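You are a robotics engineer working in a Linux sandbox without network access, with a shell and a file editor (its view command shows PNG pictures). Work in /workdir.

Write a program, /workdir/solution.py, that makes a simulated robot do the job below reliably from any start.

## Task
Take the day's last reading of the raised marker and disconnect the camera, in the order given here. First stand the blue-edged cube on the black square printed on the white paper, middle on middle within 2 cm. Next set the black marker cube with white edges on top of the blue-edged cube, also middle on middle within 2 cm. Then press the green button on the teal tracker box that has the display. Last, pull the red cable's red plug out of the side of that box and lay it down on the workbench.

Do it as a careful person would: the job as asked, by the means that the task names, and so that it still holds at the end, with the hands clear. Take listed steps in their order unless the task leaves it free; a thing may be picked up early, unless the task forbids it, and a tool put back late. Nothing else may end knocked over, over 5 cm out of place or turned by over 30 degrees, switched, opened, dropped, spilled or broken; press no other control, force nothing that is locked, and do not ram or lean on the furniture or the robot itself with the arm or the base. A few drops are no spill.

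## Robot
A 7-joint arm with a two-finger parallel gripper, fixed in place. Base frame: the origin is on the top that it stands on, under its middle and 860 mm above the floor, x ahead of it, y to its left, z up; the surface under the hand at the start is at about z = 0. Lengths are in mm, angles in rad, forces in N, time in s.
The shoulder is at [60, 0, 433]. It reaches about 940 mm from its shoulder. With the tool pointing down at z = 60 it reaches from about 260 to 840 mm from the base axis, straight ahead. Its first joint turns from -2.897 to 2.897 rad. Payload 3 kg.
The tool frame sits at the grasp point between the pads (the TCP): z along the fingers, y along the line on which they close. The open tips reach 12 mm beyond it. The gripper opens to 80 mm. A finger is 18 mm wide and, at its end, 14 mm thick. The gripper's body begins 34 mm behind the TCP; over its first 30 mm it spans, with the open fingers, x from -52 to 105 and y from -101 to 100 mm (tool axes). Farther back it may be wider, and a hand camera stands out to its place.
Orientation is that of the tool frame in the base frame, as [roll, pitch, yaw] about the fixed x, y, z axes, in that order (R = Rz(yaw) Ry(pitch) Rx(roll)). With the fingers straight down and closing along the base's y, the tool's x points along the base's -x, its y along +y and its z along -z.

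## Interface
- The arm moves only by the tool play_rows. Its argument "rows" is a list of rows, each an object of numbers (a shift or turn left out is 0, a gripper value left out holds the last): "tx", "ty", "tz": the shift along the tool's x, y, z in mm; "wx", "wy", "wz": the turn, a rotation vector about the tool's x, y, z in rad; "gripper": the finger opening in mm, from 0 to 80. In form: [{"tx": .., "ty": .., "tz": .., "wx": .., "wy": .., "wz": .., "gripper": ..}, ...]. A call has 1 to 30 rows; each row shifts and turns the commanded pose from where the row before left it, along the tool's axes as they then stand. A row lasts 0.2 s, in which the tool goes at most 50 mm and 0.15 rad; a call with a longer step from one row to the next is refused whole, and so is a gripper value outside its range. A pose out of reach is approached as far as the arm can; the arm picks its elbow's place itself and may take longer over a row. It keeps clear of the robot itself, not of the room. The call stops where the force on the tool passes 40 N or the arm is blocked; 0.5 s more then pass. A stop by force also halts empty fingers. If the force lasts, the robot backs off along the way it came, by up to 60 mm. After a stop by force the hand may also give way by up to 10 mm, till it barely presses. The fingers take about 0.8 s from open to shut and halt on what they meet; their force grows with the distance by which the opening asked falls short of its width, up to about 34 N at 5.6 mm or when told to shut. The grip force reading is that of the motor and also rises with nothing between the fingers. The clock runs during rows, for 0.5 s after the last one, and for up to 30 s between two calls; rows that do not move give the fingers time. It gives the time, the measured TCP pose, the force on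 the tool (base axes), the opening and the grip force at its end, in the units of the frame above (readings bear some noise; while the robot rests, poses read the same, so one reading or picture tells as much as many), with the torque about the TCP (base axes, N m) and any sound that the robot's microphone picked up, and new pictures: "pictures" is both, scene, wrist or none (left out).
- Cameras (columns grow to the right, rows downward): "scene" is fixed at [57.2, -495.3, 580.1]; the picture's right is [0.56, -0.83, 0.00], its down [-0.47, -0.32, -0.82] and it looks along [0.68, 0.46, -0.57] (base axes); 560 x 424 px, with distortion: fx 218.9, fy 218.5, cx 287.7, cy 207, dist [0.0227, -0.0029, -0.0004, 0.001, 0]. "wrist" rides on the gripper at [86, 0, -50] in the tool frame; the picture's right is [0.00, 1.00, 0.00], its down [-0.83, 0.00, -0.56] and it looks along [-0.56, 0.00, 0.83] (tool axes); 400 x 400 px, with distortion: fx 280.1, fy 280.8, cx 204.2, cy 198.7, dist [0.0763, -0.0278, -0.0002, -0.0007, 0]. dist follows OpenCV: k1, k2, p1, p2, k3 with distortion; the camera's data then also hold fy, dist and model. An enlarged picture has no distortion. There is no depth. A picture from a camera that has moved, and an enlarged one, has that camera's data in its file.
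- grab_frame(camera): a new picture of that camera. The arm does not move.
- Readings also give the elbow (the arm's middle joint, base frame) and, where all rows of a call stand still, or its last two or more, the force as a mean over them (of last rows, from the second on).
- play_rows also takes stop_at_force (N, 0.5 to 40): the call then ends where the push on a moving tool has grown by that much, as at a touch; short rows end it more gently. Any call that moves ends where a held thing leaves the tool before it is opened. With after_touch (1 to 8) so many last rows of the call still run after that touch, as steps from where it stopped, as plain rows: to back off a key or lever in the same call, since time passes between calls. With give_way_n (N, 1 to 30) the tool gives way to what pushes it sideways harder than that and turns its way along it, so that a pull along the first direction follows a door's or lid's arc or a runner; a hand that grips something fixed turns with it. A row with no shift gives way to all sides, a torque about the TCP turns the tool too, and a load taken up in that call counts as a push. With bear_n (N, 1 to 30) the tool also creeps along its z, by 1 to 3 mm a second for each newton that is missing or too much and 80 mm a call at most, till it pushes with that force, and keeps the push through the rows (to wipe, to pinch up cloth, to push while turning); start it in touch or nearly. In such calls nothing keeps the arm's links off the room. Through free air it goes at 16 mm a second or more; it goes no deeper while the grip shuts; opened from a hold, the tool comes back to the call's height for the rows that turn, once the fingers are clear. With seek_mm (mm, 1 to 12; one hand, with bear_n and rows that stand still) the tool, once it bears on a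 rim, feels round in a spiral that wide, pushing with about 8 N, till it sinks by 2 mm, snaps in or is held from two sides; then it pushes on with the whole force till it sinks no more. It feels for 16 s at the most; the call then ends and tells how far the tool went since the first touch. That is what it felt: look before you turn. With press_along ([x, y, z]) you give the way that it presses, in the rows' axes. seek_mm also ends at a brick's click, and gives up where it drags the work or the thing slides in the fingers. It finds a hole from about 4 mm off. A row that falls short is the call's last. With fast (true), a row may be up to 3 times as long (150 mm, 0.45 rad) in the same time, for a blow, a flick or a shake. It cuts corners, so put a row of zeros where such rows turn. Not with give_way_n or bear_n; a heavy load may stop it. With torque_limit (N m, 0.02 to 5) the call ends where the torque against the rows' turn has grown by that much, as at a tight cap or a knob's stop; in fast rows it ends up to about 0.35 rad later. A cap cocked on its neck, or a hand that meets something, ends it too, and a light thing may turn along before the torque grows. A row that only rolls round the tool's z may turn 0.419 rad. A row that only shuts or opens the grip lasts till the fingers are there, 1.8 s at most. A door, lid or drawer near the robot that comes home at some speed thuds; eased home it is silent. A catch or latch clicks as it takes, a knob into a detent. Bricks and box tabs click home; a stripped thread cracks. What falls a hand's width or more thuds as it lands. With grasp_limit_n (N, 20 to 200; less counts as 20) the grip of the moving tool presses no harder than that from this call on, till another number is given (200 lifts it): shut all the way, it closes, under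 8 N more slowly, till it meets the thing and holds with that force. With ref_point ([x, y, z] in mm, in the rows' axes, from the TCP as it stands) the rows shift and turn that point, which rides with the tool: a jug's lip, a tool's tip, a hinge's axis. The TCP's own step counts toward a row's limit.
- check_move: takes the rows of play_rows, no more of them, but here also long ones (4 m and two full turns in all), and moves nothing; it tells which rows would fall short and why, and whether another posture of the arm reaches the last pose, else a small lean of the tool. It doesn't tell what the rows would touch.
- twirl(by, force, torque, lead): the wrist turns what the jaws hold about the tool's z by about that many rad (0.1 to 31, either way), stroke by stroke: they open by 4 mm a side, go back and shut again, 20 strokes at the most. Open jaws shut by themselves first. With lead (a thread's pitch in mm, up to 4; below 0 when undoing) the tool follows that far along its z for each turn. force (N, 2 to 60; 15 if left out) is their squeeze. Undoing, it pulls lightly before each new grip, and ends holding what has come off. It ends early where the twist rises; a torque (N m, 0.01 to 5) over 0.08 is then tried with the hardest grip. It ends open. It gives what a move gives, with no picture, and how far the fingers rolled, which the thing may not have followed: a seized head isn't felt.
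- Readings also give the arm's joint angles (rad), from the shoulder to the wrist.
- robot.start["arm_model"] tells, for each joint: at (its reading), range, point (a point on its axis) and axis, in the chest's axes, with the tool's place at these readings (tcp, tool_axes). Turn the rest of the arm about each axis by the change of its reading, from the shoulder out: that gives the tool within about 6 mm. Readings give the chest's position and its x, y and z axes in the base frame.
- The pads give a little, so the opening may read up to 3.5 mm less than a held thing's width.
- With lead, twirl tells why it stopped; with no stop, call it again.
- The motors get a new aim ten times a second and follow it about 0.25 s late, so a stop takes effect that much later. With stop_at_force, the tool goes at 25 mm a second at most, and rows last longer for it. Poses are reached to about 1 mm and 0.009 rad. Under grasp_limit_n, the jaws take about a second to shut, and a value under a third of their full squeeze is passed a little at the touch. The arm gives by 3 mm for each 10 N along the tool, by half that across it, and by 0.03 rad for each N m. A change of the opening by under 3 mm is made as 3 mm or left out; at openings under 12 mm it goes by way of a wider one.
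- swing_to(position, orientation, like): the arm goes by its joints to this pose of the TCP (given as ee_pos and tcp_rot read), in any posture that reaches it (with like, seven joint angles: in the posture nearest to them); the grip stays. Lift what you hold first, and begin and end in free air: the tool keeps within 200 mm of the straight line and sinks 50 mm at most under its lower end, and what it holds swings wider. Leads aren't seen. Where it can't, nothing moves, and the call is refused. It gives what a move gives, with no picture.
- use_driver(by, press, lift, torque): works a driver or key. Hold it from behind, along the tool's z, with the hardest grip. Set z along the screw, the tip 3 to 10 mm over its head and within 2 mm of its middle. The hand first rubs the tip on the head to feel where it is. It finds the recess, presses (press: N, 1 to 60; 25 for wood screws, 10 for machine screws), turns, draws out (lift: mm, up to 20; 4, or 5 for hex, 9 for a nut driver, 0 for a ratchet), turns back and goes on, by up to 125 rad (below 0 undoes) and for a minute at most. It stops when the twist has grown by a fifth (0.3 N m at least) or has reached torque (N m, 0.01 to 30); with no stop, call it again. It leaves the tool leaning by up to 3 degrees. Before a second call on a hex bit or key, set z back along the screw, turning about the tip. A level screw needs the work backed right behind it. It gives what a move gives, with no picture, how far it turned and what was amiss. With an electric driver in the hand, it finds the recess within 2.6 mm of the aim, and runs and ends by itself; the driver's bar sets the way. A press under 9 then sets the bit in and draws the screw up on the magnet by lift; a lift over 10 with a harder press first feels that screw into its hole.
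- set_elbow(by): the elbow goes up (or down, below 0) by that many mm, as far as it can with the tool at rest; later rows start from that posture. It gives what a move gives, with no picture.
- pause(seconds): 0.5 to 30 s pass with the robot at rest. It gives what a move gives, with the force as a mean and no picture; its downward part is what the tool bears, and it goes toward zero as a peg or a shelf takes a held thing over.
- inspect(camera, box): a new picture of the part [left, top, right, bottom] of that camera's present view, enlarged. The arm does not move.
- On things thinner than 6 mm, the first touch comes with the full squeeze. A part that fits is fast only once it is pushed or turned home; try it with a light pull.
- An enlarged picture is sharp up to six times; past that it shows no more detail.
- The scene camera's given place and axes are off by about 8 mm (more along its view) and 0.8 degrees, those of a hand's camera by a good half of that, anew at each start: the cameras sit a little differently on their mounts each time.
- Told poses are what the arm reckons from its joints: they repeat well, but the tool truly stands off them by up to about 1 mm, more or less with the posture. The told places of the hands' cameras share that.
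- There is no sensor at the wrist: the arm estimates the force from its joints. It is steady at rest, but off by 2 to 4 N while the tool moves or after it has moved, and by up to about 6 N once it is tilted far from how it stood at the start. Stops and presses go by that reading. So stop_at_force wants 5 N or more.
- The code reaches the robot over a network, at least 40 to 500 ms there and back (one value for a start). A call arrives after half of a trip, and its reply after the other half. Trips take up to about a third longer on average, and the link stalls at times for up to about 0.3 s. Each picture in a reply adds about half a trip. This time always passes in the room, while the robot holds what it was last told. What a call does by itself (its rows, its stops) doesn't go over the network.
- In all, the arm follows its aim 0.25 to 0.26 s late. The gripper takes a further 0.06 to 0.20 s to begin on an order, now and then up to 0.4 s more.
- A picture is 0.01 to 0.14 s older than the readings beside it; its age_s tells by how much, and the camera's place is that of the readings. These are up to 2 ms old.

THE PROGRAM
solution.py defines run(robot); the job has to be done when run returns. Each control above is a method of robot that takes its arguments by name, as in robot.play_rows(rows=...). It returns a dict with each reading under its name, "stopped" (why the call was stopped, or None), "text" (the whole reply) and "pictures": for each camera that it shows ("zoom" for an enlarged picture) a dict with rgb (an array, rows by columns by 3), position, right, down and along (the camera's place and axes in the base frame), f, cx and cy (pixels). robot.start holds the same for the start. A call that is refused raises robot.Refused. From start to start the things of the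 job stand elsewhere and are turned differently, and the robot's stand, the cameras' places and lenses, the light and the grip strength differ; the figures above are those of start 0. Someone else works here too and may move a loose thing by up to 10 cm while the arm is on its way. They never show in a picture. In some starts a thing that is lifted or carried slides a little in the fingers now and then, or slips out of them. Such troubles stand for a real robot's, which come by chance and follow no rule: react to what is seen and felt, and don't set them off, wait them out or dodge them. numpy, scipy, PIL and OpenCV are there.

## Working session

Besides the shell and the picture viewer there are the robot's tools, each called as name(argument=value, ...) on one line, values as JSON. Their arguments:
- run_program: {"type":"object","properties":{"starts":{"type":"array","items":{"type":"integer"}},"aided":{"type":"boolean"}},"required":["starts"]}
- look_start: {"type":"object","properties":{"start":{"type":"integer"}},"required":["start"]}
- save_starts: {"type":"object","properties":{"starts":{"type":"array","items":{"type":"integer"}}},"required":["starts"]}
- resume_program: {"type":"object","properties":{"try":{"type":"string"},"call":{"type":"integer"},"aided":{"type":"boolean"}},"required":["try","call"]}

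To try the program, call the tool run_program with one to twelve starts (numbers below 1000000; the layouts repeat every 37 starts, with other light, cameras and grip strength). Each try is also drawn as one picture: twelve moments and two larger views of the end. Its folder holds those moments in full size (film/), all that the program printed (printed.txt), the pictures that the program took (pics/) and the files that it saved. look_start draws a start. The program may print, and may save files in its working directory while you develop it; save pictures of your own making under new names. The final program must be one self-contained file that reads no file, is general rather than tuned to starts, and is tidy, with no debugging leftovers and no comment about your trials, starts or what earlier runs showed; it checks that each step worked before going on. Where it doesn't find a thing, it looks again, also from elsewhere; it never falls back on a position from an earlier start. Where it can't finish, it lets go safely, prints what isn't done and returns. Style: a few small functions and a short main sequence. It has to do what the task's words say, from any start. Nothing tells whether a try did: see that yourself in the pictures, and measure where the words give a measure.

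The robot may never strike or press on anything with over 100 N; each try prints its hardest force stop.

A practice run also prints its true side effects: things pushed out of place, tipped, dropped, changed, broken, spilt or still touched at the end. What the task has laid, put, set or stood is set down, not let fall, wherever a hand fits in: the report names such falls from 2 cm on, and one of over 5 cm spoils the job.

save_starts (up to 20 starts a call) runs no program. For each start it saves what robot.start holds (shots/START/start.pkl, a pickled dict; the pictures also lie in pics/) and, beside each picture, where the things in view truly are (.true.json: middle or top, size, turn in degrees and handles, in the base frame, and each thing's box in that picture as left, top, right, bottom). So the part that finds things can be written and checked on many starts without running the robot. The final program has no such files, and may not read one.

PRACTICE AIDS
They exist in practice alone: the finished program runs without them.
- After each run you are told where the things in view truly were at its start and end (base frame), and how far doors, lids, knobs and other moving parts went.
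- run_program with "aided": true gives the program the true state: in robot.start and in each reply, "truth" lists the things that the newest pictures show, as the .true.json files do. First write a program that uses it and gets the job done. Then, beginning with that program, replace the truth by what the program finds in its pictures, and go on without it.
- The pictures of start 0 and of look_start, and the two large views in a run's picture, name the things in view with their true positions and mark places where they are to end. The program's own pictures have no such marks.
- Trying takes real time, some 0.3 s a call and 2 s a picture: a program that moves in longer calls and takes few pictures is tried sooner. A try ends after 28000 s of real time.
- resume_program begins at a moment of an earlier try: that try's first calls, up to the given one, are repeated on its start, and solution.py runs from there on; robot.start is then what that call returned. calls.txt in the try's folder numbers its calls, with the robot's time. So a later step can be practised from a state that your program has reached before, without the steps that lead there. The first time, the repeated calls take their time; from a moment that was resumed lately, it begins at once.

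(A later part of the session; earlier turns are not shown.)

```bash
cd /workdir && cut -c1-260 runs/011_start5/log.txt | head -150
```

```text
1 grab_frame view<scan {'camera': 'scene'}
2 inspect enlarged<scan {'camera': 'scene', 'box': [139, 114, 261, 210]}
3 inspect enlarged<scan {'camera': 'scene', 'box': [157, 62, 264, 142]}
4 inspect enlarged<scan {'camera': 'scene', 'box': [230, 115, 345, 210]}
      find_tag printed square [253.2 116.    0. ] 43.3
5 inspect enlarged<scan {'camera': 'scene', 'box': [237, 63, 338, 142]}
6 inspect enlarged<scan {'camera': 'scene', 'box': [114, 180, 258, 299]}
7 inspect enlarged<scan {'camera': 'scene', 'box': [220, 180, 354, 299]}
8 inspect enlarged<scan {'camera': 'scene', 'box': [5, 180, 176, 300]}
9 inspect enlarged<scan {'camera': 'scene', 'box': [242, 20, 332, 89]}
10 inspect enlarged<scan {'camera': 'scene', 'box': [313, 114, 435, 210]}
11 inspect enlarged<scan {'camera': 'scene', 'box': [77, 267, 254, 424]}
      find_box [768.8 505.6  77. ] -134.9
12 inspect enlarged<scan {'camera': 'scene', 'box': [317, 180, 461, 299]}
      find_tag marker cube [ 47.5 467.1  50. ] 27.3
13 inspect enlarged<scan {'camera': 'scene', 'box': [309, 20, 403, 89]}
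14 inspect enlarged<scan {'camera': 'scene', 'box': [206, 267, 369, 424]}
      find_tag blue-edged cube [272.1 600.6  40. ] -11.8
16 t 14.6 travel<aim_at<locate<calibrate 20 [264.6, 571.5, 223.0] look 1.31 tilt 0.20 w 80.0 F [0.4, 0.2, -0.1] q [0.96, 0.57, 0.3, 1.82, -0.21, 0.99, 0.05]  
17 t 15.6 aim_at<locate<calibrate 1 [264.5, 571.2, 223.0] look 1.31 tilt 0.20 w 80.0 F [0.2, 0.1, -0.3] q [0.96, 0.56, 0.3, 1.82, -0.21, 0.98, 0.05]  
18 grab_frame view<aim_at<locate<calibrate {'camera': 'wrist'}
      find_tag blue-edged cube [265.8 594.9  40. ] -11.5
      find_tag blue-edged cube [265.8 594.9  40. ] -11.5
19 inspect enlarged<see<locate<calibrate {'camera': 'wrist', 'box': [155, 144, 262, 241]}
      find_tag blue-edged cube [265.6 595.3  40. ] -11.8
      find_tag blue-edged cube [265.8 594.9  40. ] -11.5
      find_tag blue-edged cube [265.8 594.9  40. ] -11.5
20 inspect enlarged<see<calibrate {'camera': 'wrist', 'box': [155, 144, 262, 241]}
      find_tag blue-edged cube [265.7 595.3  40. ] -11.8
22 t 22.1 travel<aim_at<calibrate 18 [266.9, 595.6, 148.9] look -0.00 tilt 0.20 w 80.0 F [1.0, -1.4, -1.1] q [1.07, 0.7, 0.14, 1.82, 0.14, 0.71, 1.07]  
23 t 23.1 aim_at<calibrate 1 [266.8, 595.4, 149.3] look -0.00 tilt 0.20 w 80.0 F [1.0, -1.4, -0.8] q [1.07, 0.7, 0.14, 1.82, 0.14, 0.71, 1.07]  
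24 grab_frame view<aim_at<calibrate {'camera': 'wrist'}
      find_tag blue-edged cube [264.1 591.9  40. ] -11.8
      find_tag blue-edged cube [264.1 591.9  40. ] -11.8
25 inspect enlarged<see<calibrate {'camera': 'wrist', 'box': [118, 127, 279, 265]}
      find_tag blue-edged cube [264.3 592.   40. ] -11.8
27 t 30.3 travel<aim_at<calibrate 25 [279.0, 587.9, 185.8] look 2.62 tilt 0.20 w 80.0 F [1.3, -0.3, -1.4] q [0.87, 0.65, 0.41, 1.84, -0.63, 0.82, -0.94]  
28 t 31.3 aim_at<calibrate 1 [278.7, 587.8, 185.4] look 2.62 tilt 0.20 w 80.0 F [1.5, -0.3, -1.4] q [0.87, 0.66, 0.41, 1.84, -0.63, 0.82, -0.94]  
29 grab_frame view<aim_at<calibrate {'camera': 'wrist'}
      find_tag blue-edged cube [262.8 598.2  40. ] -11.8
      find_tag blue-edged cube [262.8 598.2  40. ] -11.8
30 inspect enlarged<see<calibrate {'camera': 'wrist', 'box': [138, 150, 265, 261]}
      find_tag blue-edged cube [262.5 598.   40. ] -11.7
      camera_error [ 2.1249e+00 -2.0366e+00  2.1845e+00  2.3000e-03 -2.8000e-03 -2.0000e-04] 0.14
31 t 33.3 grip<pick<stack 1 [278.7, 587.8, 185.4] look 2.62 tilt 0.20 w 80.0 F [1.4, -0.3, -1.3] q [0.87, 0.66, 0.41, 1.84, -0.63, 0.82, -0.94]  
33 t 37.9 travel<aim_at<locate<pick<stack 17 [254.4, 568.2, 222.8] look 1.31 tilt 0.20 w 80.0 F [-0.2, 0.8, -1.9] q [0.95, 0.56, 0.33, 1.85, -0.22, 0.98, 0.08]  
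34 t 38.9 aim_at<locate<pick<stack 1 [254.4, 568.4, 222.8] look 1.31 tilt 0.20 w 80.0 F [-0.2, 0.8, -2.0] q [0.94, 0.56, 0.33, 1.84, -0.22, 0.98, 0.08]  
35 grab_frame view<aim_at<locate<pick<stack {'camera': 'wrist'}
      find_tag blue-edged cube [262.8 594.4  40. ] -11.2
      find_tag blue-edged cube [262.8 594.4  40. ] -11.2
36 inspect enlarged<see<locate<pick<stack {'camera': 'wrist', 'box': [145, 151, 253, 247]}
      find_tag blue-edged cube [262.7 594.8  40. ] -11.8
38 t 43.7 travel<pick<stack 12 [262.9, 595.7, 96.3] look 1.36 tilt 0.24 w 80.0 F [0.6, 1.1, -0.3] q [1.03, 0.89, 0.25, 1.62, -0.29, 0.91, 0.06]  
39 grab_frame view<see<pick<stack {'camera': 'wrist'}
      find_tag blue-edged cube [263.2 594.5  40. ] -11.7
      find_tag blue-edged cube [263.2 594.5  40. ] -11.7
40 inspect enlarged<see<pick<stack {'camera': 'wrist', 'box': [79, 157, 312, 344]}
      find_tag blue-edged cube [263.  594.6  40. ] -11.9
41 t 48.3 line<pick<stack 14 [262.2, 593.9, 29.7] look 1.37 tilt 0.24 w 80.0 F [0.9, 0.6, -0.5] q [1.05, 1.04, 0.22, 1.54, -0.32, 0.84, 0.06]  
42 grab_frame view<held<pick<stack {'camera': 'wrist'}
      find_held (array([-3.5, -0.8,  9.9]), array([ -0.9, -13.7,  -0.6]))
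43 t 50.7 grip<pick<stack 1 [262.2, 593.8, 29.7] look 1.37 tilt 0.24 w 39.6 F [2.7, 0.9, -0.9] q [1.05, 1.04, 0.22, 1.54, -0.32, 0.84, 0.06]  
45 t 56.2 travel<over<put<stack 22 [252.0, 116.4, 99.9] look 0.76 tilt 0.24 w 39.6 F [0.6, 0.2, -0.9] q [0.6, 0.28, -0.12, 3.01, -0.38, 0.09, 0.1]  
46 grab_frame view<put<stack {'camera': 'wrist'}
      find_held (array([-3.5, -0.2,  9.8]), array([  0.8, -13.7,   0.5]))
      find_tag printed square [241.9 106.4  -0. ] 43.2
      find_tag printed square [241.9 106.4  -0. ] 43.2
47 inspect enlarged<see<put<stack {'camera': 'wrist', 'box': [111, 118, 285, 269]}
      find_tag printed square [241.8 106.6   0. ] 43.3
48 t 58.5 line<put<stack 2 [241.2, 106.4, 101.1] look 0.75 tilt 0.24 w 39.6 F [0.7, -0.2, -0.8] q [0.5, 0.28, -0.13, 3.03, -0.65, 0.08, 0.27]  
49 t 60.5 line<put<stack 6 [240.7, 104.9, 42.2] look 0.75 tilt 0.24 w 39.6 F [-0.1, -0.1, 0.1] q [0.73, 0.61, -0.29, 2.91, -0.64, -0.17, 0.34]  
50 grab_frame view<held<put<stack {'camera': 'wrist'}
      find_held (array([-3.1, -0.3, 10. ]), array([  1. , -13.6,   0.7]))
51 t 62.1 line<put<stack 1 [241.5, 106.5, 38.4] look 0.75 tilt 0.24 w 39.6 F [-0.4, -0.1, -0.1] q [0.71, 0.63, -0.27, 2.9, -0.64, -0.16, 0.34]  
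52 t 64.2 line<put<stack 7 [240.8, 106.3, 29.8] look 0.76 tilt 0.24 w 39.6 F [-0.2, 0.8, 0.1] q [0.73, 0.67, -0.28, 2.88, -0.63, -0.19, 0.34]  stopped in row 6: the force on the tool changed by as much as was asked; the commanded pose now lies on the row's lin
53 t 65.6 grip<release<put<stack 1 [240.8, 106.3, 29.7] look 0.76 tilt 0.24 w 79.6 F [-0.1, 0.9, 0.3] q [0.72, 0.67, -0.28, 2.88, -0.63, -0.19, 0.34]  
54 t 69.8 line<rise<release<put<stack 6 [239.5, 106.1, 160.4] look 0.76 tilt 0.24 w 79.6 F [0.5, 0.4, -1.1] q [-0.2, 0.51, 0.96, 2.69, 2.3, -0.56, -2.34]  
55 t 70.8 grip<release<set_down<stack 1 [239.8, 106.1, 160.3] look 0.76 tilt 0.24 w 79.6 F [0.6, 0.6, -1.0] q [-0.2, 0.51, 0.95, 2.69, 2.3, -0.56, -2.34]  
56 check reachable<aim_at<locate<stands_on<stack would fall short: row 1, 2, 3, 4, 5, 6, 7, 8, 9, 10 (row 1: joint 5, 6 at its end (1 is at the shoulder); short by 14.0 mm and 0.0 rad; another posture of the arm reaches the last pose)
57 check reachable<aim_at<locate<stands_on<stack would fall short: row 1, 2, 3, 4, 5, 6, 7, 8, 9, 10 (row 1: joint 5, 6 at its end (1 is at the shoulder); short by 14.0 mm and 0.0 rad; another posture of the arm reaches the last pose)
58 check reachable<aim_at<locate<stands_on<stack would fall short: row 1, 2, 3, 4, 5, 6, 7, 8, 9, 10 (row 1: joint 5, 6 at its end (1 is at the shoulder); short by 14.0 mm and 0.0 rad; another posture of the arm reaches the last pose)
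59 check reachable<aim_at<locate<stands_on<stack would fall short: row 1, 2, 3, 4, 5, 6, 7, 8, 9, 10 (row 1: joint 5, 6 at its end (1 is at the shoulder); short by 14.0 mm and 0.0 rad; another posture of the arm reaches the last pose)
60 check reachable<aim_at<locate<stands_on<stack would fall short: row 1, 2, 3, 4, 5, 6, 7, 8, 9, 10 (row 1: joint 5, 6 at its end (1 is at the shoulder); short by 14.0 mm and 0.0 rad; another posture of the arm reaches the last pose)
61 check reachable<aim_at<locate<stands_on<stack would fall short: row 1, 2, 3, 4, 5, 6, 7, 8, 9, 10 (row 1: joint 5, 6 at its end (1 is at the shoulder); short by 14.0 mm and 0.0 rad; another posture of the arm reaches the last pose)
62 check reachable<aim_at<locate<stands_on<stack would fall short: row 1, 2, 3, 4, 5, 6, 7, 8, 9, 10 (row 1: joint 5, 6 at its end (1 is at the shoulder); short by 14.0 mm and 0.0 rad; another posture of the arm reaches the last pose)
63 check reachable<aim_at<locate<stands_on<stack would fall short: row 1, 2, 3, 4, 5, 6, 7, 8, 9, 10 (row 1: joint 5, 6 at its end (1 is at the shoulder); short by 5.0 mm and 0.0 rad; another posture of the arm reaches the last pose)
64 check reachable<aim_at<locate<stands_on<stack would fall short: row 1, 2, 3, 4, 5, 6, 7, 8, 9, 10 (row 1: joint 5, 6 at its end (1 is at the shoulder); short by 5.0 mm and 0.0 rad; another posture of the arm reaches the last pose)
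65 check reachable<aim_at<locate<stands_on<stack would fall short: row 1, 2, 3, 4, 5, 6, 7, 8, 9, 10 (row 1: joint 5, 6 at its end (1 is at the shoulder); short by 5.0 mm and 0.0 rad; another posture of the arm reaches the last pose)
66 check reachable<aim_at<locate<stands_on<stack would fall short: row 1, 2, 3, 4, 5, 6, 7, 8, 9, 10 (row 1: joint 5, 6 at its end (1 is at the shoulder); short by 14.0 mm and 0.0 rad; another posture of the arm reaches the last pose)
67 check reachable<aim_at<locate<stands_on<stack would fall short: row 1, 2, 3, 4, 5, 6, 7, 8, 9, 10 (row 1: joint 5, 6 at its end (1 is at the shoulder); short by 5.0 mm and 0.0 rad; another posture of the arm reaches the last pose)
68 check reachable<aim_at<locate<stands_on<stack would fall short: row 1, 2, 3, 4, 5, 6, 7, 8, 9, 10 (row 1: joint 5, 6 at its end (1 is at the shoulder); short by 14.0 mm and 0.0 rad; another posture of the arm reaches the last pose)
69 check reachable<aim_at<locate<stands_on<stack would fall short: row 1, 2, 3, 4, 5, 6, 7, 8, 9, 10 (row 1: joint 5, 6 at its end (1 is at the shoulder); short by 5.0 mm and 0.0 rad; another posture of the arm reaches the last pose)
70 check reachable<aim_at<locate<stands_on<stack would fall short: row 1, 2, 3, 4, 5, 6, 7, 8, 9, 10 (row 1: joint 5, 6 at its end (1 is at the shoulder); short by 5.0 mm and 0.0 rad; another posture of the arm reaches the last pose)
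71 check reachable<aim_at<locate<stands_on<stack would fall short: row 1, 2, 3, 4, 5, 6, 7, 8, 9, 10 (row 1: joint 5, 6 at its end (1 is at the shoulder); short by 14.0 mm and 0.0 rad; another posture of the arm reaches the last pose)
72 check reachable<aim_at<locate<stands_on<stack would fall short: row 1, 2, 3, 4, 5, 6, 7, 8, 9, 10 (row 1: joint 5, 6 at its end (1 is at the shoulder); short by 5.0 mm and 0.0 rad; another posture of the arm reaches the last pose)
73 check reachable<aim_at<locate<stands_on<stack would fall short: row 1, 2, 3, 4, 5, 6, 7, 8, 9, 10 (row 1: joint 5, 6 at its end (1 is at the shoulder); short by 14.0 mm and 0.0 rad; another posture of the arm reaches the last pose)
74 check reachable<aim_at<locate<stands_on<stack would fall short: row 1, 2, 3, 4, 5, 6, 7, 8, 9, 10 (row 1: joint 5, 6 at its end (1 is at the shoulder); short by 5.0 mm and 0.0 rad; another posture of the arm reaches the last pose)
75 check reachable<aim_at<locate<stands_on<stack would fall short: row 1, 2, 3, 4, 5, 6, 7, 8, 9, 10 (row 1: joint 5, 6 at its end (1 is at the shoulder); short by 5.0 mm and 0.0 rad; another posture of the arm reaches the last pose)
76 check reachable<aim_at<locate<stands_on<stack would fall short: row 1, 2, 3, 4, 5, 6, 7, 8, 9, 10 (row 1: joint 5, 6 at its end (1 is at the shoulder); short by 14.0 mm and 0.0 rad; another posture of the arm reaches the last pose)
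77 check reachable<aim_at<locate<stands_on<stack would fall short: row 1, 2, 3, 4, 5, 6, 7, 8, 9, 10 (row 1: joint 5, 6 at its end (1 is at the shoulder); short by 5.0 mm and 0.0 rad; another posture of the arm reaches the last pose)
78 check reachable<aim_at<locate<stands_on<stack would fall short: row 1, 2, 3, 4, 5, 6, 7, 8, 9, 10 (row 1: joint 5, 6 at its end (1 is at the shoulder); short by 5.0 mm and 0.0 rad; another posture of the arm reaches the last pose)
79 check reachable<aim_at<locate<stands_on<stack would fall short: row 1, 2, 3, 4, 5, 6, 7, 8, 9, 10 (row 1: joint 5, 6 at its end (1 is at the shoulder); short by 14.0 mm and 0.0 rad; another posture of the arm reaches the last pose)
80 check reachable<aim_at<locate<stands_on<stack would fall short: row 1, 2, 3, 4, 5, 6, 7, 8, 9, 10 (row 1: joint 5, 6 at its end (1 is at the shoulder); short by 5.0 mm and 0.0 rad; another posture of the arm reaches the last pose)
81 check reachable<aim_at<locate<stands_on<stack would fall short: row 1, 2, 3, 4, 5, 6, 7, 8, 9, 10 (row 1: joint 5, 6 at its end (1 is at the shoulder); short by 14.0 mm and 0.0 rad; another posture of the arm reaches the last pose)
82 check reachable<aim_at<locate<stands_on<stack would fall short: row 1, 2, 3, 4, 5, 6, 7, 8, 9, 10 (row 1: joint 5, 6 at its end (1 is at the shoulder); short by 5.0 mm and 0.0 rad; another posture of the arm reaches the last pose)
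83 check reachable<aim_at<locate<stands_on<stack would fall short: row 1, 2, 3, 4, 5, 6, 7, 8, 9, 10 (row 1: joint 5, 6 at its end (1 is at the shoulder); short by 14.0 mm and 0.0 rad; another posture of the arm reaches the last pose)
84 check reachable<aim_at<locate<stands_on<stack would fall short: row 1, 2, 3, 4, 5, 6, 7, 8, 9, 10 (row 1: joint 5, 6 at its end (1 is at the shoulder); short by 5.0 mm and 0.0 rad; another posture of the arm reaches the last pose)
85 check reachable<aim_at<locate<stands_on<stack would fall short: row 1, 2, 3, 4, 5, 6, 7, 8, 9, 10 (row 1: joint 5, 6 at its end (1 is at the shoulder); short by 5.0 mm and 0.0 rad; another posture of the arm reaches the last pose)
86 check reachable<aim_at<locate<stands_on<stack would fall short: row 1, 2, 3, 4, 5, 6, 7, 8, 9, 10 (row 1: joint 5, 6 at its end (1 is at the shoulder); short by 17.0 mm and 0.0 rad; another posture of the arm reaches the last pose)
87 check reachable<aim_at<locate<stands_on<stack would fall short: row 1, 2, 3, 4, 5, 6, 7, 8, 9, 10 (row 1: joint 5, 6 at its end (1 is at the shoulder); short by 17.0 mm and 0.0 rad; another posture of the arm reaches the last pose)
88 check reachable<aim_at<locate<stands_on<stack would fall short: row 1, 2, 3, 4, 5, 6, 7, 8, 9, 10 (row 1: joint 5, 6 at its end (1 is at the shoulder); short by 14.0 mm and 0.0 rad; another posture of the arm reaches the last pose)
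89 check reachable<aim_at<locate<stands_on<stack would fall short: row 1, 2, 3, 4, 5, 6, 7, 8, 9, 10 (row 1: joint 5, 6 at its end (1 is at the shoulder); short by 17.0 mm and 0.0 rad; another posture of the arm reaches the last pose)
90 check reachable<aim_at<locate<stands_on<stack would fall short: row 1, 2, 3, 4, 5, 6, 7, 8, 9, 10 (row 1: joint 5, 6 at its end (1 is at the shoulder); short by 17.0 mm and 0.0 rad; another posture of the arm reaches the last pose)
91 check reachable<aim_at<locate<stands_on<stack would fall short: row 1, 2, 3, 4, 5, 6, 7, 8, 9, 10 (row 1: joint 5, 6 at its end (1 is at the shoulder); short by 17.0 mm and 0.0 rad; another posture of the arm reaches the last pose)
92 check reachable<aim_at<locate<stands_on<stack would fall short: row 1, 2, 3, 4, 5, 6, 7, 8, 9, 10 (row 1: joint 5, 6 at its end (1 is at the shoulder); short by 17.0 mm and 0.0 rad; another posture of the arm reaches the last pose)
93 check reachable<aim_at<locate<stands_on<stack would fall short: row 1, 2, 3, 4, 5, 6, 7, 8, 9, 10 (row 1: joint 5, 6 at its end (1 is at the shoulder); short by 17.0 mm and 0.0 rad; another posture of the arm reaches the last pose)
94 check reachable<aim_at<locate<stands_on<stack would fall short: row 1, 2, 3, 4, 5, 6, 7, 8, 9, 10 (row 1: joint 5, 6 at its end (1 is at the shoulder); short by 17.0 mm and 0.0 rad; another posture of the arm reaches the last pose)
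95 check reachable<aim_at<locate<stands_on<stack would fall short: row 1, 2, 3, 4, 5, 6, 7, 8, 9, 10 (row 1: joint 5, 6 at its end (1 is at the shoulder); short by 17.0 mm and 0.0 rad; another posture of the arm reaches the last pose)
96 t 84.6 grip<release<set_down 1 [239.8, 106.1, 160.3] look 0.76 tilt 0.24 w 79.6 F [0.5, 0.5, -0.9] q [-0.2, 0.51, 0.95, 2.69, 2.3, -0.56, -2.34]  
```

View /workdir/runs/011_start0/film.png

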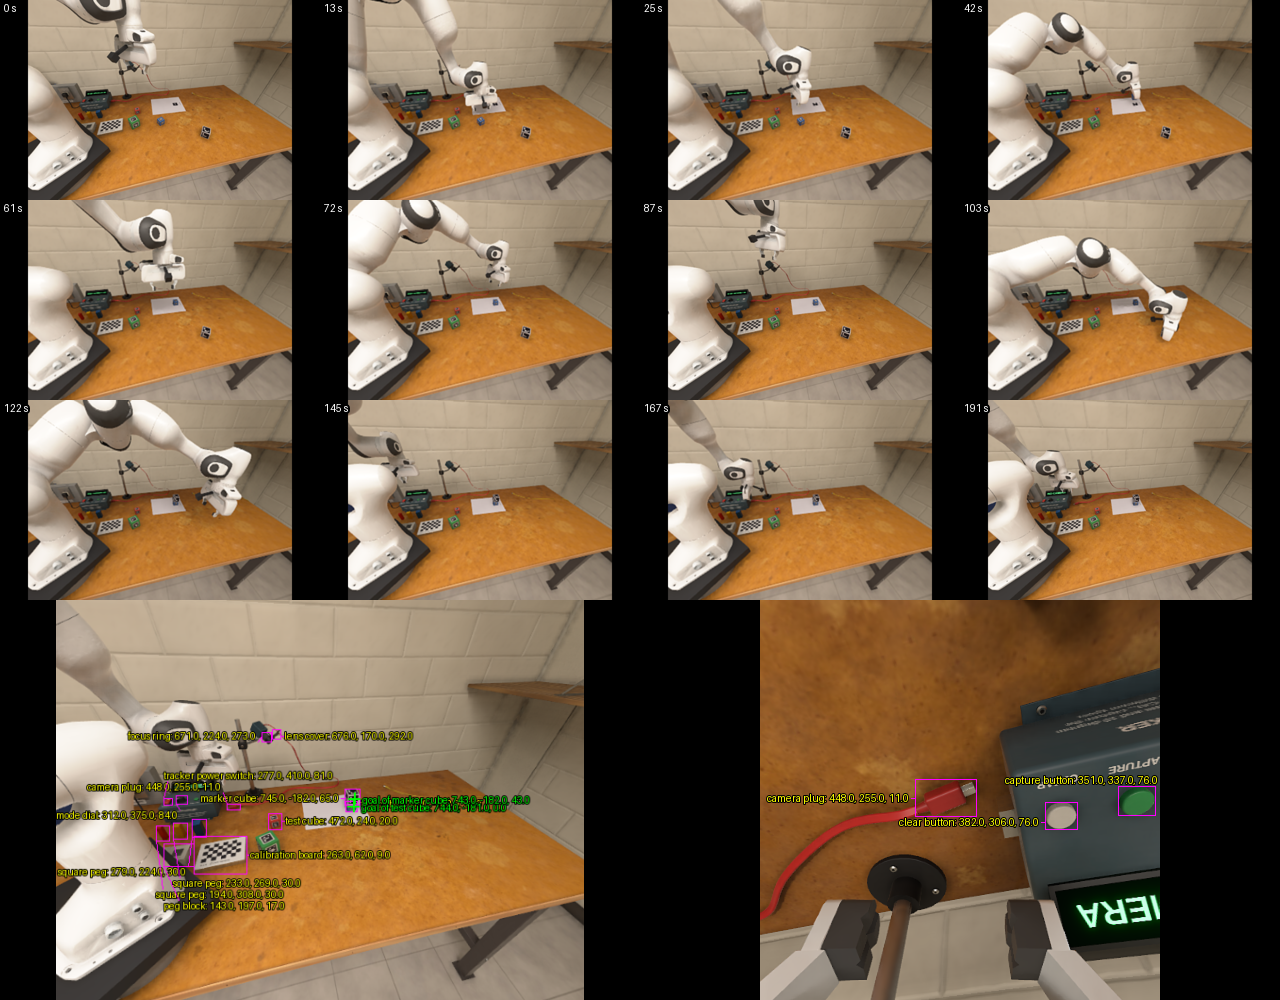

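```bash
cd /workdir && cut -c1-230 runs/011_start0/log.txt | grep -v "grab_frame\|inspect" | head -170
```

```text
      find_tag blue-edged cube [ 469.6 -195.1   40. ] -21.0
      find_tag printed square [ 723.  -175.7    0. ] 43.5
      find_box [334.8 339.7  77. ] -40.4
      find_tag marker cube [ 547.9 -485.5   50. ] 8.5
14 t 7.2 travel<aim_at<locate<calibrate 14 [442.9, -180.1, 222.6] look -0.52 tilt 0.20 w 80.0 F [-1.4, -0.5, 0.0] q [-0.11, 0.12, -0.32, 2.52, 0.09, 0.71, 0.01]  
15 t 8.0 aim_at<locate<calibrate 1 [442.5, -180.3, 222.5] look -0.52 tilt 0.20 w 80.0 F [-0.8, -0.7, -0.9] q [-0.11, 0.12, -0.32, 2.52, 0.09, 0.71, 0.01]  
      find_tag blue-edged cube [ 481.  -209.2   40. ] -22.1
      find_tag blue-edged cube [ 481.  -209.2   40. ] -22.1
      find_tag blue-edged cube [ 481.4 -209.3   40. ] -21.9
      find_tag blue-edged cube [ 481.  -209.2   40. ] -22.1
      find_tag blue-edged cube [ 481.  -209.2   40. ] -22.1
      find_tag blue-edged cube [ 481.4 -209.3   40. ] -21.9
20 t 12.8 travel<aim_at<calibrate 18 [482.6, -209.5, 148.9] look 0.79 tilt 0.20 w 80.0 F [-0.8, -0.8, -0.1] q [-0.18, 0.39, -0.24, 2.42, -0.24, 0.43, -0.98]  
21 t 13.5 aim_at<calibrate 1 [482.2, -209.2, 148.7] look 0.79 tilt 0.20 w 80.0 F [-1.1, -0.7, 0.1] q [-0.18, 0.39, -0.24, 2.42, -0.24, 0.43, -0.98]  
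      find_tag blue-edged cube [ 490.8 -204.3   40. ] -21.8
      find_tag blue-edged cube [ 490.8 -204.3   40. ] -21.8
      find_tag blue-edged cube [ 490.8 -204.1   40. ] -21.9
25 t 19.6 travel<aim_at<calibrate 25 [484.9, -194.6, 186.1] look -1.83 tilt 0.20 w 80.0 F [0.3, -0.1, -1.7] q [-0.06, 0.29, -0.37, 2.44, 0.61, 0.54, 0.87]  
26 t 20.3 aim_at<calibrate 1 [484.9, -194.6, 186.1] look -1.83 tilt 0.20 w 80.0 F [0.4, -0.1, -1.7] q [-0.06, 0.29, -0.37, 2.44, 0.61, 0.54, 0.87]  
      find_tag blue-edged cube [ 474.4 -199.8   40. ] -21.5
      find_tag blue-edged cube [ 474.4 -199.8   40. ] -21.5
      find_tag blue-edged cube [ 474.6 -200.2   40. ] -21.9
      camera_error [ 6.4931e+00 -1.3614e+00  1.7245e+00 -4.0000e-03 -8.3000e-03  4.0000e-04] 0.41
29 t 21.4 grip<pick<stack 1 [484.9, -194.6, 186.1] look -1.83 tilt 0.20 w 80.0 F [0.5, -0.2, -1.7] q [-0.06, 0.29, -0.37, 2.44, 0.61, 0.54, 0.87]  
31 t 25.5 travel<aim_at<locate<pick<stack 17 [449.4, -185.6, 223.1] look -0.52 tilt 0.20 w 80.0 F [0.1, 0.2, -0.7] q [-0.08, 0.14, -0.36, 2.49, 0.1, 0.72, -0.0]  
32 t 26.2 aim_at<locate<pick<stack 1 [449.3, -185.6, 222.8] look -0.52 tilt 0.20 w 80.0 F [0.1, 0.2, -0.7] q [-0.08, 0.14, -0.36, 2.49, 0.1, 0.72, -0.0]  
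      find_tag blue-edged cube [ 483. -200.   40.] -21.5
      find_tag blue-edged cube [ 483. -200.   40.] -21.5
      find_tag blue-edged cube [ 483.4 -200.1   40. ] -21.7
36 t 31.4 travel<pick<stack 20 [483.3, -200.1, 95.6] look 1.19 tilt 0.12 w 80.0 F [-1.4, 0.2, -0.6] q [-0.38, 0.53, -0.02, 2.4, 0.55, 0.25, -2.12]  
      find_tag blue-edged cube [ 483.3 -199.9   40. ] -21.7
      find_tag blue-edged cube [ 483.3 -199.9   40. ] -21.7
      find_tag blue-edged cube [ 483.5 -199.7   40. ] -21.8
39 t 35.1 line<pick<stack 14 [482.7, -198.8, 29.1] look 1.19 tilt 0.12 w 80.0 F [0.3, 0.3, -0.3] q [-0.47, 0.73, 0.08, 2.31, 0.58, 0.13, -2.18]  
      find_held (array([ 2. , -1.3,  8.8]), array([-1. , -7. , -0.9]))
41 t 37.1 grip<pick<stack 1 [482.7, -198.9, 29.2] look 1.19 tilt 0.12 w 39.5 F [0.3, 0.3, -0.2] q [-0.47, 0.73, 0.08, 2.31, 0.58, 0.13, -2.18]  
43 t 42.0 travel<over<put<stack 19 [723.4, -176.0, 99.8] look -0.81 tilt 0.12 w 39.5 F [-1.0, -1.6, -0.1] q [0.28, 1.02, -0.58, 1.62, 0.74, 0.62, 0.16]  
      find_held (array([ 1.9, -0.4,  8.9]), array([ 4.2, -7. ,  4.2]))
      find_tag printed square [ 742.7 -182.3    0. ] 42.7
      find_tag marker cube [ 767.4 -231.    90. ] 43.0
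      find_tag printed square [ 742.7 -182.3    0. ] 42.7
      find_tag printed square [ 742.8 -182.2    0. ] 42.7
46 t 43.6 line<put<stack 3 [743.9, -182.4, 98.4] look -0.82 tilt 0.12 w 39.5 F [-1.5, -0.2, -2.3] q [0.25, 1.08, -0.59, 1.52, 0.72, 0.67, 0.2]  
47 t 45.4 line<put<stack 6 [743.1, -182.8, 41.8] look -0.82 tilt 0.12 w 39.5 F [-0.8, 0.9, 0.1] q [0.2, 1.19, -0.53, 1.44, 0.74, 0.61, 0.21]  
      find_held (array([ 2.4, -0.1,  9.1]), array([ 3.9, -7.1,  4. ]))
49 t 46.3 line<put<stack 1 [743.1, -182.6, 37.0] look -0.82 tilt 0.12 w 39.5 F [-1.3, 0.2, -0.6] q [0.2, 1.21, -0.54, 1.42, 0.74, 0.62, 0.22]  
50 t 48.1 line<put<stack 7 [744.9, -182.9, 29.9] look -0.83 tilt 0.12 w 39.5 F [-1.3, -0.1, 0.8] q [0.19, 1.23, -0.53, 1.4, 0.74, 0.62, 0.22]  stopped in row 6: the force on the tool changed by as much as was asked; the commanded 
51 t 49.3 grip<release<put<stack 1 [744.9, -182.9, 29.9] look -0.83 tilt 0.12 w 79.6 F [-1.2, 0.3, 0.3] q [0.19, 1.23, -0.53, 1.4, 0.74, 0.62, 0.22]  
52 t 51.0 line<rise<release<put<stack 6 [742.9, -182.6, 159.3] look -0.82 tilt 0.12 w 79.6 F [-0.5, -0.9, -1.2] q [0.28, 0.95, -0.63, 1.58, 0.64, 0.73, 0.24]  
53 t 51.8 grip<release<set_down<stack 1 [743.7, -183.4, 159.6] look -0.83 tilt 0.12 w 79.6 F [-0.5, -0.5, -0.5] q [0.28, 0.95, -0.63, 1.58, 0.64, 0.73, 0.24]  
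54 t 52.6 line<rise<release<set_down<stack 1 [743.4, -183.2, 160.6] look -0.83 tilt 0.12 w 79.6 F [0.1, -0.2, -0.8] q [0.28, 0.95, -0.63, 1.58, 0.64, 0.73, 0.24]  
56 t 55.4 travel<aim_at<locate<stands_on<stack 10 [457.3, -184.4, 220.6] look -0.52 tilt 0.19 w 79.6 F [-0.1, -0.6, -1.0] q [0.48, 0.25, -0.89, 2.46, 0.33, 0.75, -0.16]  
57 t 56.2 aim_at<locate<stands_on<stack 1 [457.3, -184.1, 220.5] look -0.52 tilt 0.20 w 79.6 F [0.3, -1.0, -1.6] q [0.48, 0.25, -0.89, 2.46, 0.32, 0.75, -0.15]  
61 t 61.2 travel<aim_at<locate<stands_on<stack 20 [426.8, -258.2, 342.5] look 0.79 tilt 0.20 w 79.6 F [0.0, 0.0, 0.4] q [0.58, -0.32, -1.12, 2.45, -0.58, 0.98, -0.93]  
62 t 62.0 aim_at<locate<stands_on<stack 1 [426.9, -258.1, 342.5] look 0.78 tilt 0.20 w 79.6 F [-0.1, 0.0, 0.4] q [0.58, -0.32, -1.11, 2.45, -0.58, 0.98, -0.93]  
65 t 65.0 travel<search<locate<stands_on<stack 11 [459.6, 0.8, 442.7] look -0.00 tilt 0.30 w 79.6 F [-0.4, -1.5, 0.8] q [0.6, -0.32, -0.55, 2.29, -0.14, 1.44, 0.14]  
      find_tag blue-edged cube [ 742.2 -184.8   40. ] 41.9
73 t 69.8 travel<aim_at<locate<stands_on<stack 14 [714.6, -176.8, 224.4] look -0.26 tilt 0.20 w 79.6 F [-0.4, -1.2, -0.4] q [0.19, 0.86, -0.6, 1.44, 0.47, 1.2, -0.26]  
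74 t 70.6 aim_at<locate<stands_on<stack 1 [714.4, -176.4, 224.4] look -0.26 tilt 0.20 w 79.6 F [-0.7, -0.9, -0.2] q [0.19, 0.85, -0.6, 1.45, 0.47, 1.2, -0.26]  
      find_tag blue-edged cube [ 744.5 -183.    40. ] 42.4
      find_tag blue-edged cube [ 744.5 -183.    40. ] 42.4
      find_tag blue-edged cube [ 744.7 -182.7   40. ] 41.8
77 t 71.7 grip<pick<stack 1 [714.4, -176.5, 224.4] look -0.26 tilt 0.20 w 79.6 F [-0.7, -1.0, -0.2] q [0.19, 0.85, -0.6, 1.45, 0.47, 1.2, -0.26]  
79 t 74.4 travel<aim_at<locate<pick<stack 10 [737.4, -223.8, 271.9] look -0.27 tilt 0.20 w 79.6 F [0.0, -0.3, -1.1] q [0.06, 0.91, -0.6, 1.19, 0.44, 1.37, -0.26]  
80 t 75.1 aim_at<locate<pick<stack 1 [737.5, -223.5, 272.2] look -0.27 tilt 0.20 w 79.6 F [0.0, -0.2, -1.0] q [0.06, 0.91, -0.6, 1.2, 0.44, 1.37, -0.26]  
      find_tag blue-edged cube [ 744.7 -182.7   40. ] 42.1
84 t 80.2 travel<aim_at<locate<pick<stack 20 [767.6, -150.6, 393.6] look -1.57 tilt 0.20 w 79.6 F [-0.3, -1.0, -0.4] q [0.23, 0.77, -0.77, 1.21, 0.7, 1.45, 1.04]  
85 t 81.0 aim_at<locate<pick<stack 1 [767.7, -150.4, 393.5] look -1.57 tilt 0.20 w 79.6 F [-0.1, -0.5, -0.6] q [0.23, 0.77, -0.77, 1.21, 0.7, 1.45, 1.04]  
88 t 85.5 travel<search<locate<pick<stack 18 [459.4, -0.2, 442.7] look 0.01 tilt 0.30 w 79.6 F [0.6, -1.6, -0.4] q [0.71, -0.35, -0.64, 2.29, -0.18, 1.44, 0.17]  
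      find_tag marker cube [ 547.9 -485.5   50. ] 8.5
111 t 94.6 travel<aim_at<locate<pick<stack 22 [523.5, -464.4, 230.7] look -0.79 tilt 0.21 w 79.6 F [0.3, 0.2, -0.4] q [-0.17, 0.87, -0.8, 1.54, 0.61, 1.23, -0.34]  
112 t 95.4 aim_at<locate<pick<stack 1 [523.5, -464.1, 231.0] look -0.79 tilt 0.21 w 79.6 F [0.3, 0.1, -0.8] q [-0.17, 0.87, -0.8, 1.54, 0.61, 1.23, -0.34]  
      find_tag marker cube [ 561.  -494.3   50. ] 7.5
      find_tag marker cube [ 561.  -494.3   50. ] 7.5
      find_tag marker cube [ 561.5 -494.3   50. ] 7.5
116 t 98.9 travel<pick<stack 12 [561.3, -494.9, 105.4] look -1.44 tilt 0.00 w 79.6 F [-0.3, -0.6, -0.1] q [-0.2, 1.16, -0.75, 1.43, 0.91, 0.92, 0.22]  
      find_tag marker cube [ 560.8 -494.3   50. ] 7.5
      find_tag marker cube [ 560.8 -494.3   50. ] 7.5
      find_tag marker cube [ 561.1 -494.2   50. ] 7.5
119 t 102.6 line<pick<stack 14 [561.7, -495.3, 36.4] look -1.44 tilt 0.01 w 79.6 F [-0.3, -0.8, -0.1] q [-0.25, 1.3, -0.7, 1.33, 0.96, 0.86, 0.22]  
      find_held (array([ 1. , -0.8, 11.1]), array([0.3, 0.3, 0.2]))
121 t 104.4 grip<pick<stack 1 [561.9, -495.1, 36.5] look -1.44 tilt 0.01 w 49.8 F [-0.2, -0.8, 0.1] q [-0.25, 1.3, -0.7, 1.33, 0.96, 0.86, 0.21]  
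123 t 108.9 travel<over<put<stack 19 [744.4, -183.4, 148.0] look -0.84 tilt 0.00 w 49.8 F [-0.5, -1.1, -1.6] q [0.26, 1.03, -0.68, 1.47, 0.75, 0.91, 0.2]  
      find_held (array([ 0.8,  0.1, 11.1]), array([0.3, 0.2, 0.3]))
      find_tag blue-edged cube [ 744.9 -182.8   40. ] 41.6
      find_tag blue-edged cube [ 744.9 -182.8   40. ] 41.6
      find_tag blue-edged cube [ 745.  -182.8   40. ] 41.8
126 t 110.0 line<put<stack 1 [745.9, -183.4, 146.2] look -0.83 tilt 0.00 w 49.8 F [-0.9, -1.0, -1.7] q [0.26, 1.03, -0.67, 1.46, 0.74, 0.92, 0.19]  
127 t 111.8 line<put<stack 6 [744.7, -183.4, 88.3] look -0.83 tilt 0.01 w 49.8 F [-1.0, -1.1, -0.8] q [0.23, 1.15, -0.64, 1.4, 0.79, 0.86, 0.18]  
      find_held (array([ 0.6, -0.4, 11.5]), array([0.3, 0.2, 0.3]))
129 t 112.7 line<put<stack 1 [745.7, -182.4, 84.3] look -0.83 tilt 0.01 w 49.8 F [-0.9, -1.0, -0.7] q [0.23, 1.16, -0.64, 1.39, 0.79, 0.85, 0.19]  
130 t 114.5 line<put<stack 7 [746.5, -182.8, 77.6] look -0.83 tilt 0.01 w 49.8 F [-1.1, -1.1, 2.2] q [0.22, 1.17, -0.63, 1.38, 0.8, 0.84, 0.18]  stopped in row 6: the force on the tool changed by as much as was asked; the commande
131 t 115.5 grip<release<put<stack 1 [745.7, -183.3, 76.5] look -0.83 tilt 0.01 w 79.6 F [0.3, -0.6, -1.3] q [0.22, 1.17, -0.62, 1.38, 0.8, 0.84, 0.18]  
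132 t 116.9 line<rise<release<put<stack 4 [745.7, -183.1, 160.5] look -0.84 tilt 0.00 w 79.6 F [-0.4, -1.5, -0.6] q [0.26, 1.0, -0.68, 1.47, 0.73, 0.92, 0.2]  
133 t 117.8 grip<release<set_down<stack 1 [746.1, -183.0, 160.6] look -0.84 tilt 0.00 w 79.6 F [-0.4, -1.4, -0.1] q [0.26, 1.01, -0.68, 1.47, 0.73, 0.92, 0.2]  
135 t 122.1 travel<aim_at<locate<stands_on<stack 18 [538.5, -471.2, 232.6] look -0.79 tilt 0.20 w 79.6 F [0.0, -0.2, -1.4] q [-0.19, 0.91, -0.8, 1.47, 0.63, 1.26, -0.33]  
136 t 122.9 aim_at<locate<stands_on<stack 1 [538.4, -471.8, 233.3] look -0.79 tilt 0.20 w 79.6 F [-0.3, -0.4, -1.7] q [-0.18, 0.91, -0.8, 1.47, 0.63, 1.25, -0.32]  
140 t 127.7 travel<aim_at<locate<stands_on<stack 19 [491.0, -535.0, 353.0] look 0.53 tilt 0.20 w 79.6 F [0.3, 0.1, 0.3] q [-0.26, 0.65, -0.75, 1.53, 0.25, 1.15, -1.54]  
141 t 128.5 aim_at<locate<stands_on<stack 1 [491.4, -534.8, 353.0] look 0.52 tilt 0.20 w 79.6 F [0.5, 0.1, 0.0] q [-0.26, 0.65, -0.75, 1.53, 0.25, 1.15, -1.54]  
144 t 133.1 travel<search<locate<stands_on<stack 19 [460.2, 0.5, 440.9] look 0.00 tilt 0.30 w 79.6 F [0.1, -2.2, 0.4] q [0.5, -0.3, -0.46, 2.29, -0.12, 1.42, 0.11]  
      find_tag marker cube [ 743.4 -184.3   90. ] 41.9
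152 t 137.6 travel<aim_at<locate<stands_on<stack 13 [713.5, -177.4, 271.9] look -0.27 tilt 0.20 w 79.6 F [-0.7, 0.5, 0.0] q [0.16, 0.77, -0.57, 1.44, 0.4, 1.26, -0.21]  
153 t 138.3 aim_at<locate<stands_on<stack 1 [713.4, -177.1, 271.4] look -0.27 tilt 0.20 w 79.6 F [0.0, 0.9, -0.6] q [0.16, 0.77, -0.57, 1.44, 0.4, 1.26, -0.21]  
      find_tag marker cube [ 745.2 -182.8   90. ] 42.0
      find_tag marker cube [ 745.2 -182.8   90. ] 42.0
      find_tag marker cube [ 745.6 -182.6   90. ] 42.0
157 t 142.7 travel<aim_at<locate<press_button 17 [313.0, 318.6, 262.4] look 0.79 tilt 0.20 w 79.6 F [0.1, -1.0, 0.1] q [0.99, -0.02, -0.09, 2.56, 0.03, 0.81, 0.09]  
158 t 143.5 aim_at<locate<press_button 1 [313.0, 318.2, 262.0] look 0.79 tilt 0.20 w 79.6 F [-0.3, -1.3, 0.1] q [0.99, -0.02, -0.09, 2.56, 0.03, 0.81, 0.09]  
      find_box [351.3 336.1  77. ] -45.1
      find_box [351.3 336.3  77. ] -45.1
161 t 145.4 grip<press_button 1 [313.0, 318.2, 262.0] look 0.79 tilt 0.20 w 0.0 F [-0.2, -1.3, 0.1] q [0.99, -0.02, -0.09, 2.56, 0.03, 0.81, 0.09]  
163 t 150.3 travel<press_button 20 [355.1, 345.3, 130.4] look 2.30 tilt 0.36 w 0.0 F [-0.1, -0.7, -0.9] q [1.13, 0.42, -0.2, 2.44, 1.52, 0.34, -2.84]  
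164 t 151.7 line<press_button 4 [356.3, 344.9, 103.4] look 2.30 tilt 0.36 w 0.0 F [-0.3, -0.3, 0.2] q [1.11, 0.51, -0.18, 2.4, 1.6, 0.35, -2.92]  
165 t 155.5 press_button 14 [356.0, 344.5, 110.3] look 2.30 tilt 0.35 w 0.0 F [-1.2, -1.0, -2.3] q [1.12, 0.48, -0.18, 2.41, 1.57, 0.33, -2.89] click  a touch in row 11; it went on from row 12
166 t 156.5 line<rise<press_button 2 [355.3, 343.9, 159.9] look 2.30 tilt 0.35 w 0.0 F [-0.5, -0.1, -1.9] q [1.14, 0.32, -0.22, 2.5, 1.35, 0.33, -2.68]  
167 t 157.7 grip<unplug 1 [356.0, 344.5, 159.9] look 2.30 tilt 0.35 w 43.9 F [-0.5, 0.2, -0.9] q [1.14, 0.33, -0.21, 2.5, 1.37, 0.32, -2.7]  
169 t 161.8 travel<aim_at<locate_plug<unplug 17 [397.2, 234.9, 194.6] look 0.52 tilt 0.00 w 43.9 F [-0.4, -0.2, 0.2] q [1.77, 0.28, -1.05, 2.65, 0.63, 0.42, -0.36]  
170 t 162.6 aim_at<locate_plug<unplug 1 [397.5, 235.3, 194.5] look 0.52 tilt 0.00 w 43.9 F [-0.9, 0.3, -0.6] q [1.77, 0.28, -1.04, 2.65, 0.63, 0.42, -0.36]  
      find_plug [443.5 285.6  30. ]
173 t 167.0 travel<unplug 18 [396.3, 234.1, 125.1] look 2.36 tilt 0.20 w 43.9 F [0.2, -0.4, -0.7] q [1.13, 0.41, -0.44, 2.54, 1.02, 0.44, -2.62]  
174 t 168.1 line<unplug 3 [445.3, 283.8, 124.5] look 2.36 tilt 0.20 w 43.9 F [-1.0, -0.3, -0.7] q [1.15, 0.53, -0.48, 2.33, 0.93, 0.55, -2.48]  
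175 t 169.9 line<unplug 6 [445.8, 282.4, 61.9] look 2.35 tilt 0.20 w 43.9 F [-0.1, -0.4, -1.3] q [1.03, 0.69, -0.34, 2.24, 1.09, 0.47, -2.62]  
176 t 171.7 line<unplug 6 [445.5, 284.1, 39.7] look 2.35 tilt 0.20 w 43.9 F [0.0, -0.3, -0.4] q [1.02, 0.76, -0.32, 2.2, 1.15, 0.46, -2.66]  
177 t 173.3 grip<unplug 1 [445.3, 283.7, 39.5] look 2.36 tilt 0.20 w 19.2 F [-1.0, -2.5, -1.4] q [1.03, 0.76, -0.32, 2.2, 1.13, 0.47, -2.65]  
178 t 176.7 line<unplug 14 [465.4, 265.0, 39.4] look 2.35 tilt 0.19 w 19.2 F [-1.4, 0.1, -1.0] q [0.98, 0.77, -0.34, 2.18, 1.11, 0.48, -2.68] pop 
179 t 178.3 line<unplug 5 [451.7, 251.7, 30.3] look 2.35 tilt 0.20 w 19.2 F [-0.3, 0.1, 0.1] q [0.95, 0.77, -0.3, 2.22, 1.17, 0.44, -2.75]  
180 t 181.2 line<unplug 10 [451.3, 251.4, 17.1] look 2.36 tilt 0.19 w 19.2 F [-0.4, -0.2, 1.3] q [0.96, 0.81, -0.3, 2.19, 1.19, 0.44, -2.76]  stopped in row 10: the force on the tool changed by as much as was asked; the commanded 
181 t 182.3 grip<release<unplug 1 [451.2, 251.1, 16.2] look 2.36 tilt 0.20 w 44.1 F [0.0, -0.8, -0.4] q [0.95, 0.81, -0.3, 2.19, 1.2, 0.44, -2.77]  
182 t 184.3 line<rise<release<unplug 6 [450.8, 250.8, 159.8] look 2.35 tilt 0.20 w 44.1 F [0.3, -1.0, -1.1] q [1.14, 0.4, -0.55, 2.41, 0.82, 0.57, -2.46]  
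183 t 185.4 line<unplug 3 [401.8, 201.5, 160.6] look 2.35 tilt 0.20 w 44.1 F [0.4, -0.3, -0.4] q [1.14, 0.27, -0.55, 2.62, 0.83, 0.46, -2.53]  
185 t 189.6 travel<aim_at<locate_plug<unplug 17 [398.1, 235.6, 171.7] look 0.52 tilt 0.01 w 44.1 F [-0.4, -1.5, -1.0] q [1.72, 0.4, -0.95, 2.61, 0.85, 0.44, -0.52]  
186 t 190.3 aim_at<locate_plug<unplug 1 [397.9, 235.5, 171.7] look 0.52 tilt 0.01 w 44.1 F [-0.6, -1.1, -1.1] q [1.72, 0.4, -0.95, 2.61, 0.85, 0.44, -0.52]  
      find_plug [452.5 254.5   7. ]
```

```bash
cd /workdir && cat runs/011_start0/printed.txt; ls runs/011_start0 shots/0 shots/0/pics; python3 -c "
import json
d=json.load(open('shots/0/pics/000_scene.true.json'))
for t in (d if isinstance(d,list) else d.get('things',d)): print(t)
" | cut -c1-260
```

```text
done
pics 90 cpu 10 | #165 heard click; #178 heard pop
runs/011_start0:
calls.txt
film
film.png
log.txt
pics
printed.txt
solution.py

shots/0:
pics
start.pkl

shots/0/pics:
000_scene.json
000_scene.png
000_scene.true.json
000_wrist.json
000_wrist.png
000_wrist.true.json
{'name': 'test cube', 'centre': [483.0, -200.0, 20.0], 'size': [40.0, 40.0, 40.0], 'yaw': -21.0, 'tilt': 0, 'foot_top_z': [0.0, 40.0], 'box': [273, 248, 290, 267]}
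{'name': 'printed target', 'top': [742.0, -182.0, 0.0], 'size': [41.0, 41.0], 'yaw': -45.0}
{'name': 'marker cube', 'centre': [561.0, -494.0, 25.0], 'size': [50.0, 50.0, 50.0], 'yaw': 8.0, 'tilt': 0, 'foot_top_z': [0.0, 50.0], 'box': [365, 266, 389, 295]}
{'name': 'camera plug', 'centre': [441.0, 287.0, 30.0], 'size': [20.0, 14.0, 55.0], 'yaw': 45.0, 'tilt': 90, 'foot_top_z': [23.0, 37.0], 'box': [176, 211, 188, 217]}
{'name': 'test cube', 'centre': [366.0, -54.0, 30.0], 'size': [60.0, 60.0, 60.0], 'yaw': -20.0, 'tilt': 0, 'foot_top_z': [0.0, 60.0], 'box': [211, 244, 238, 275]}
```

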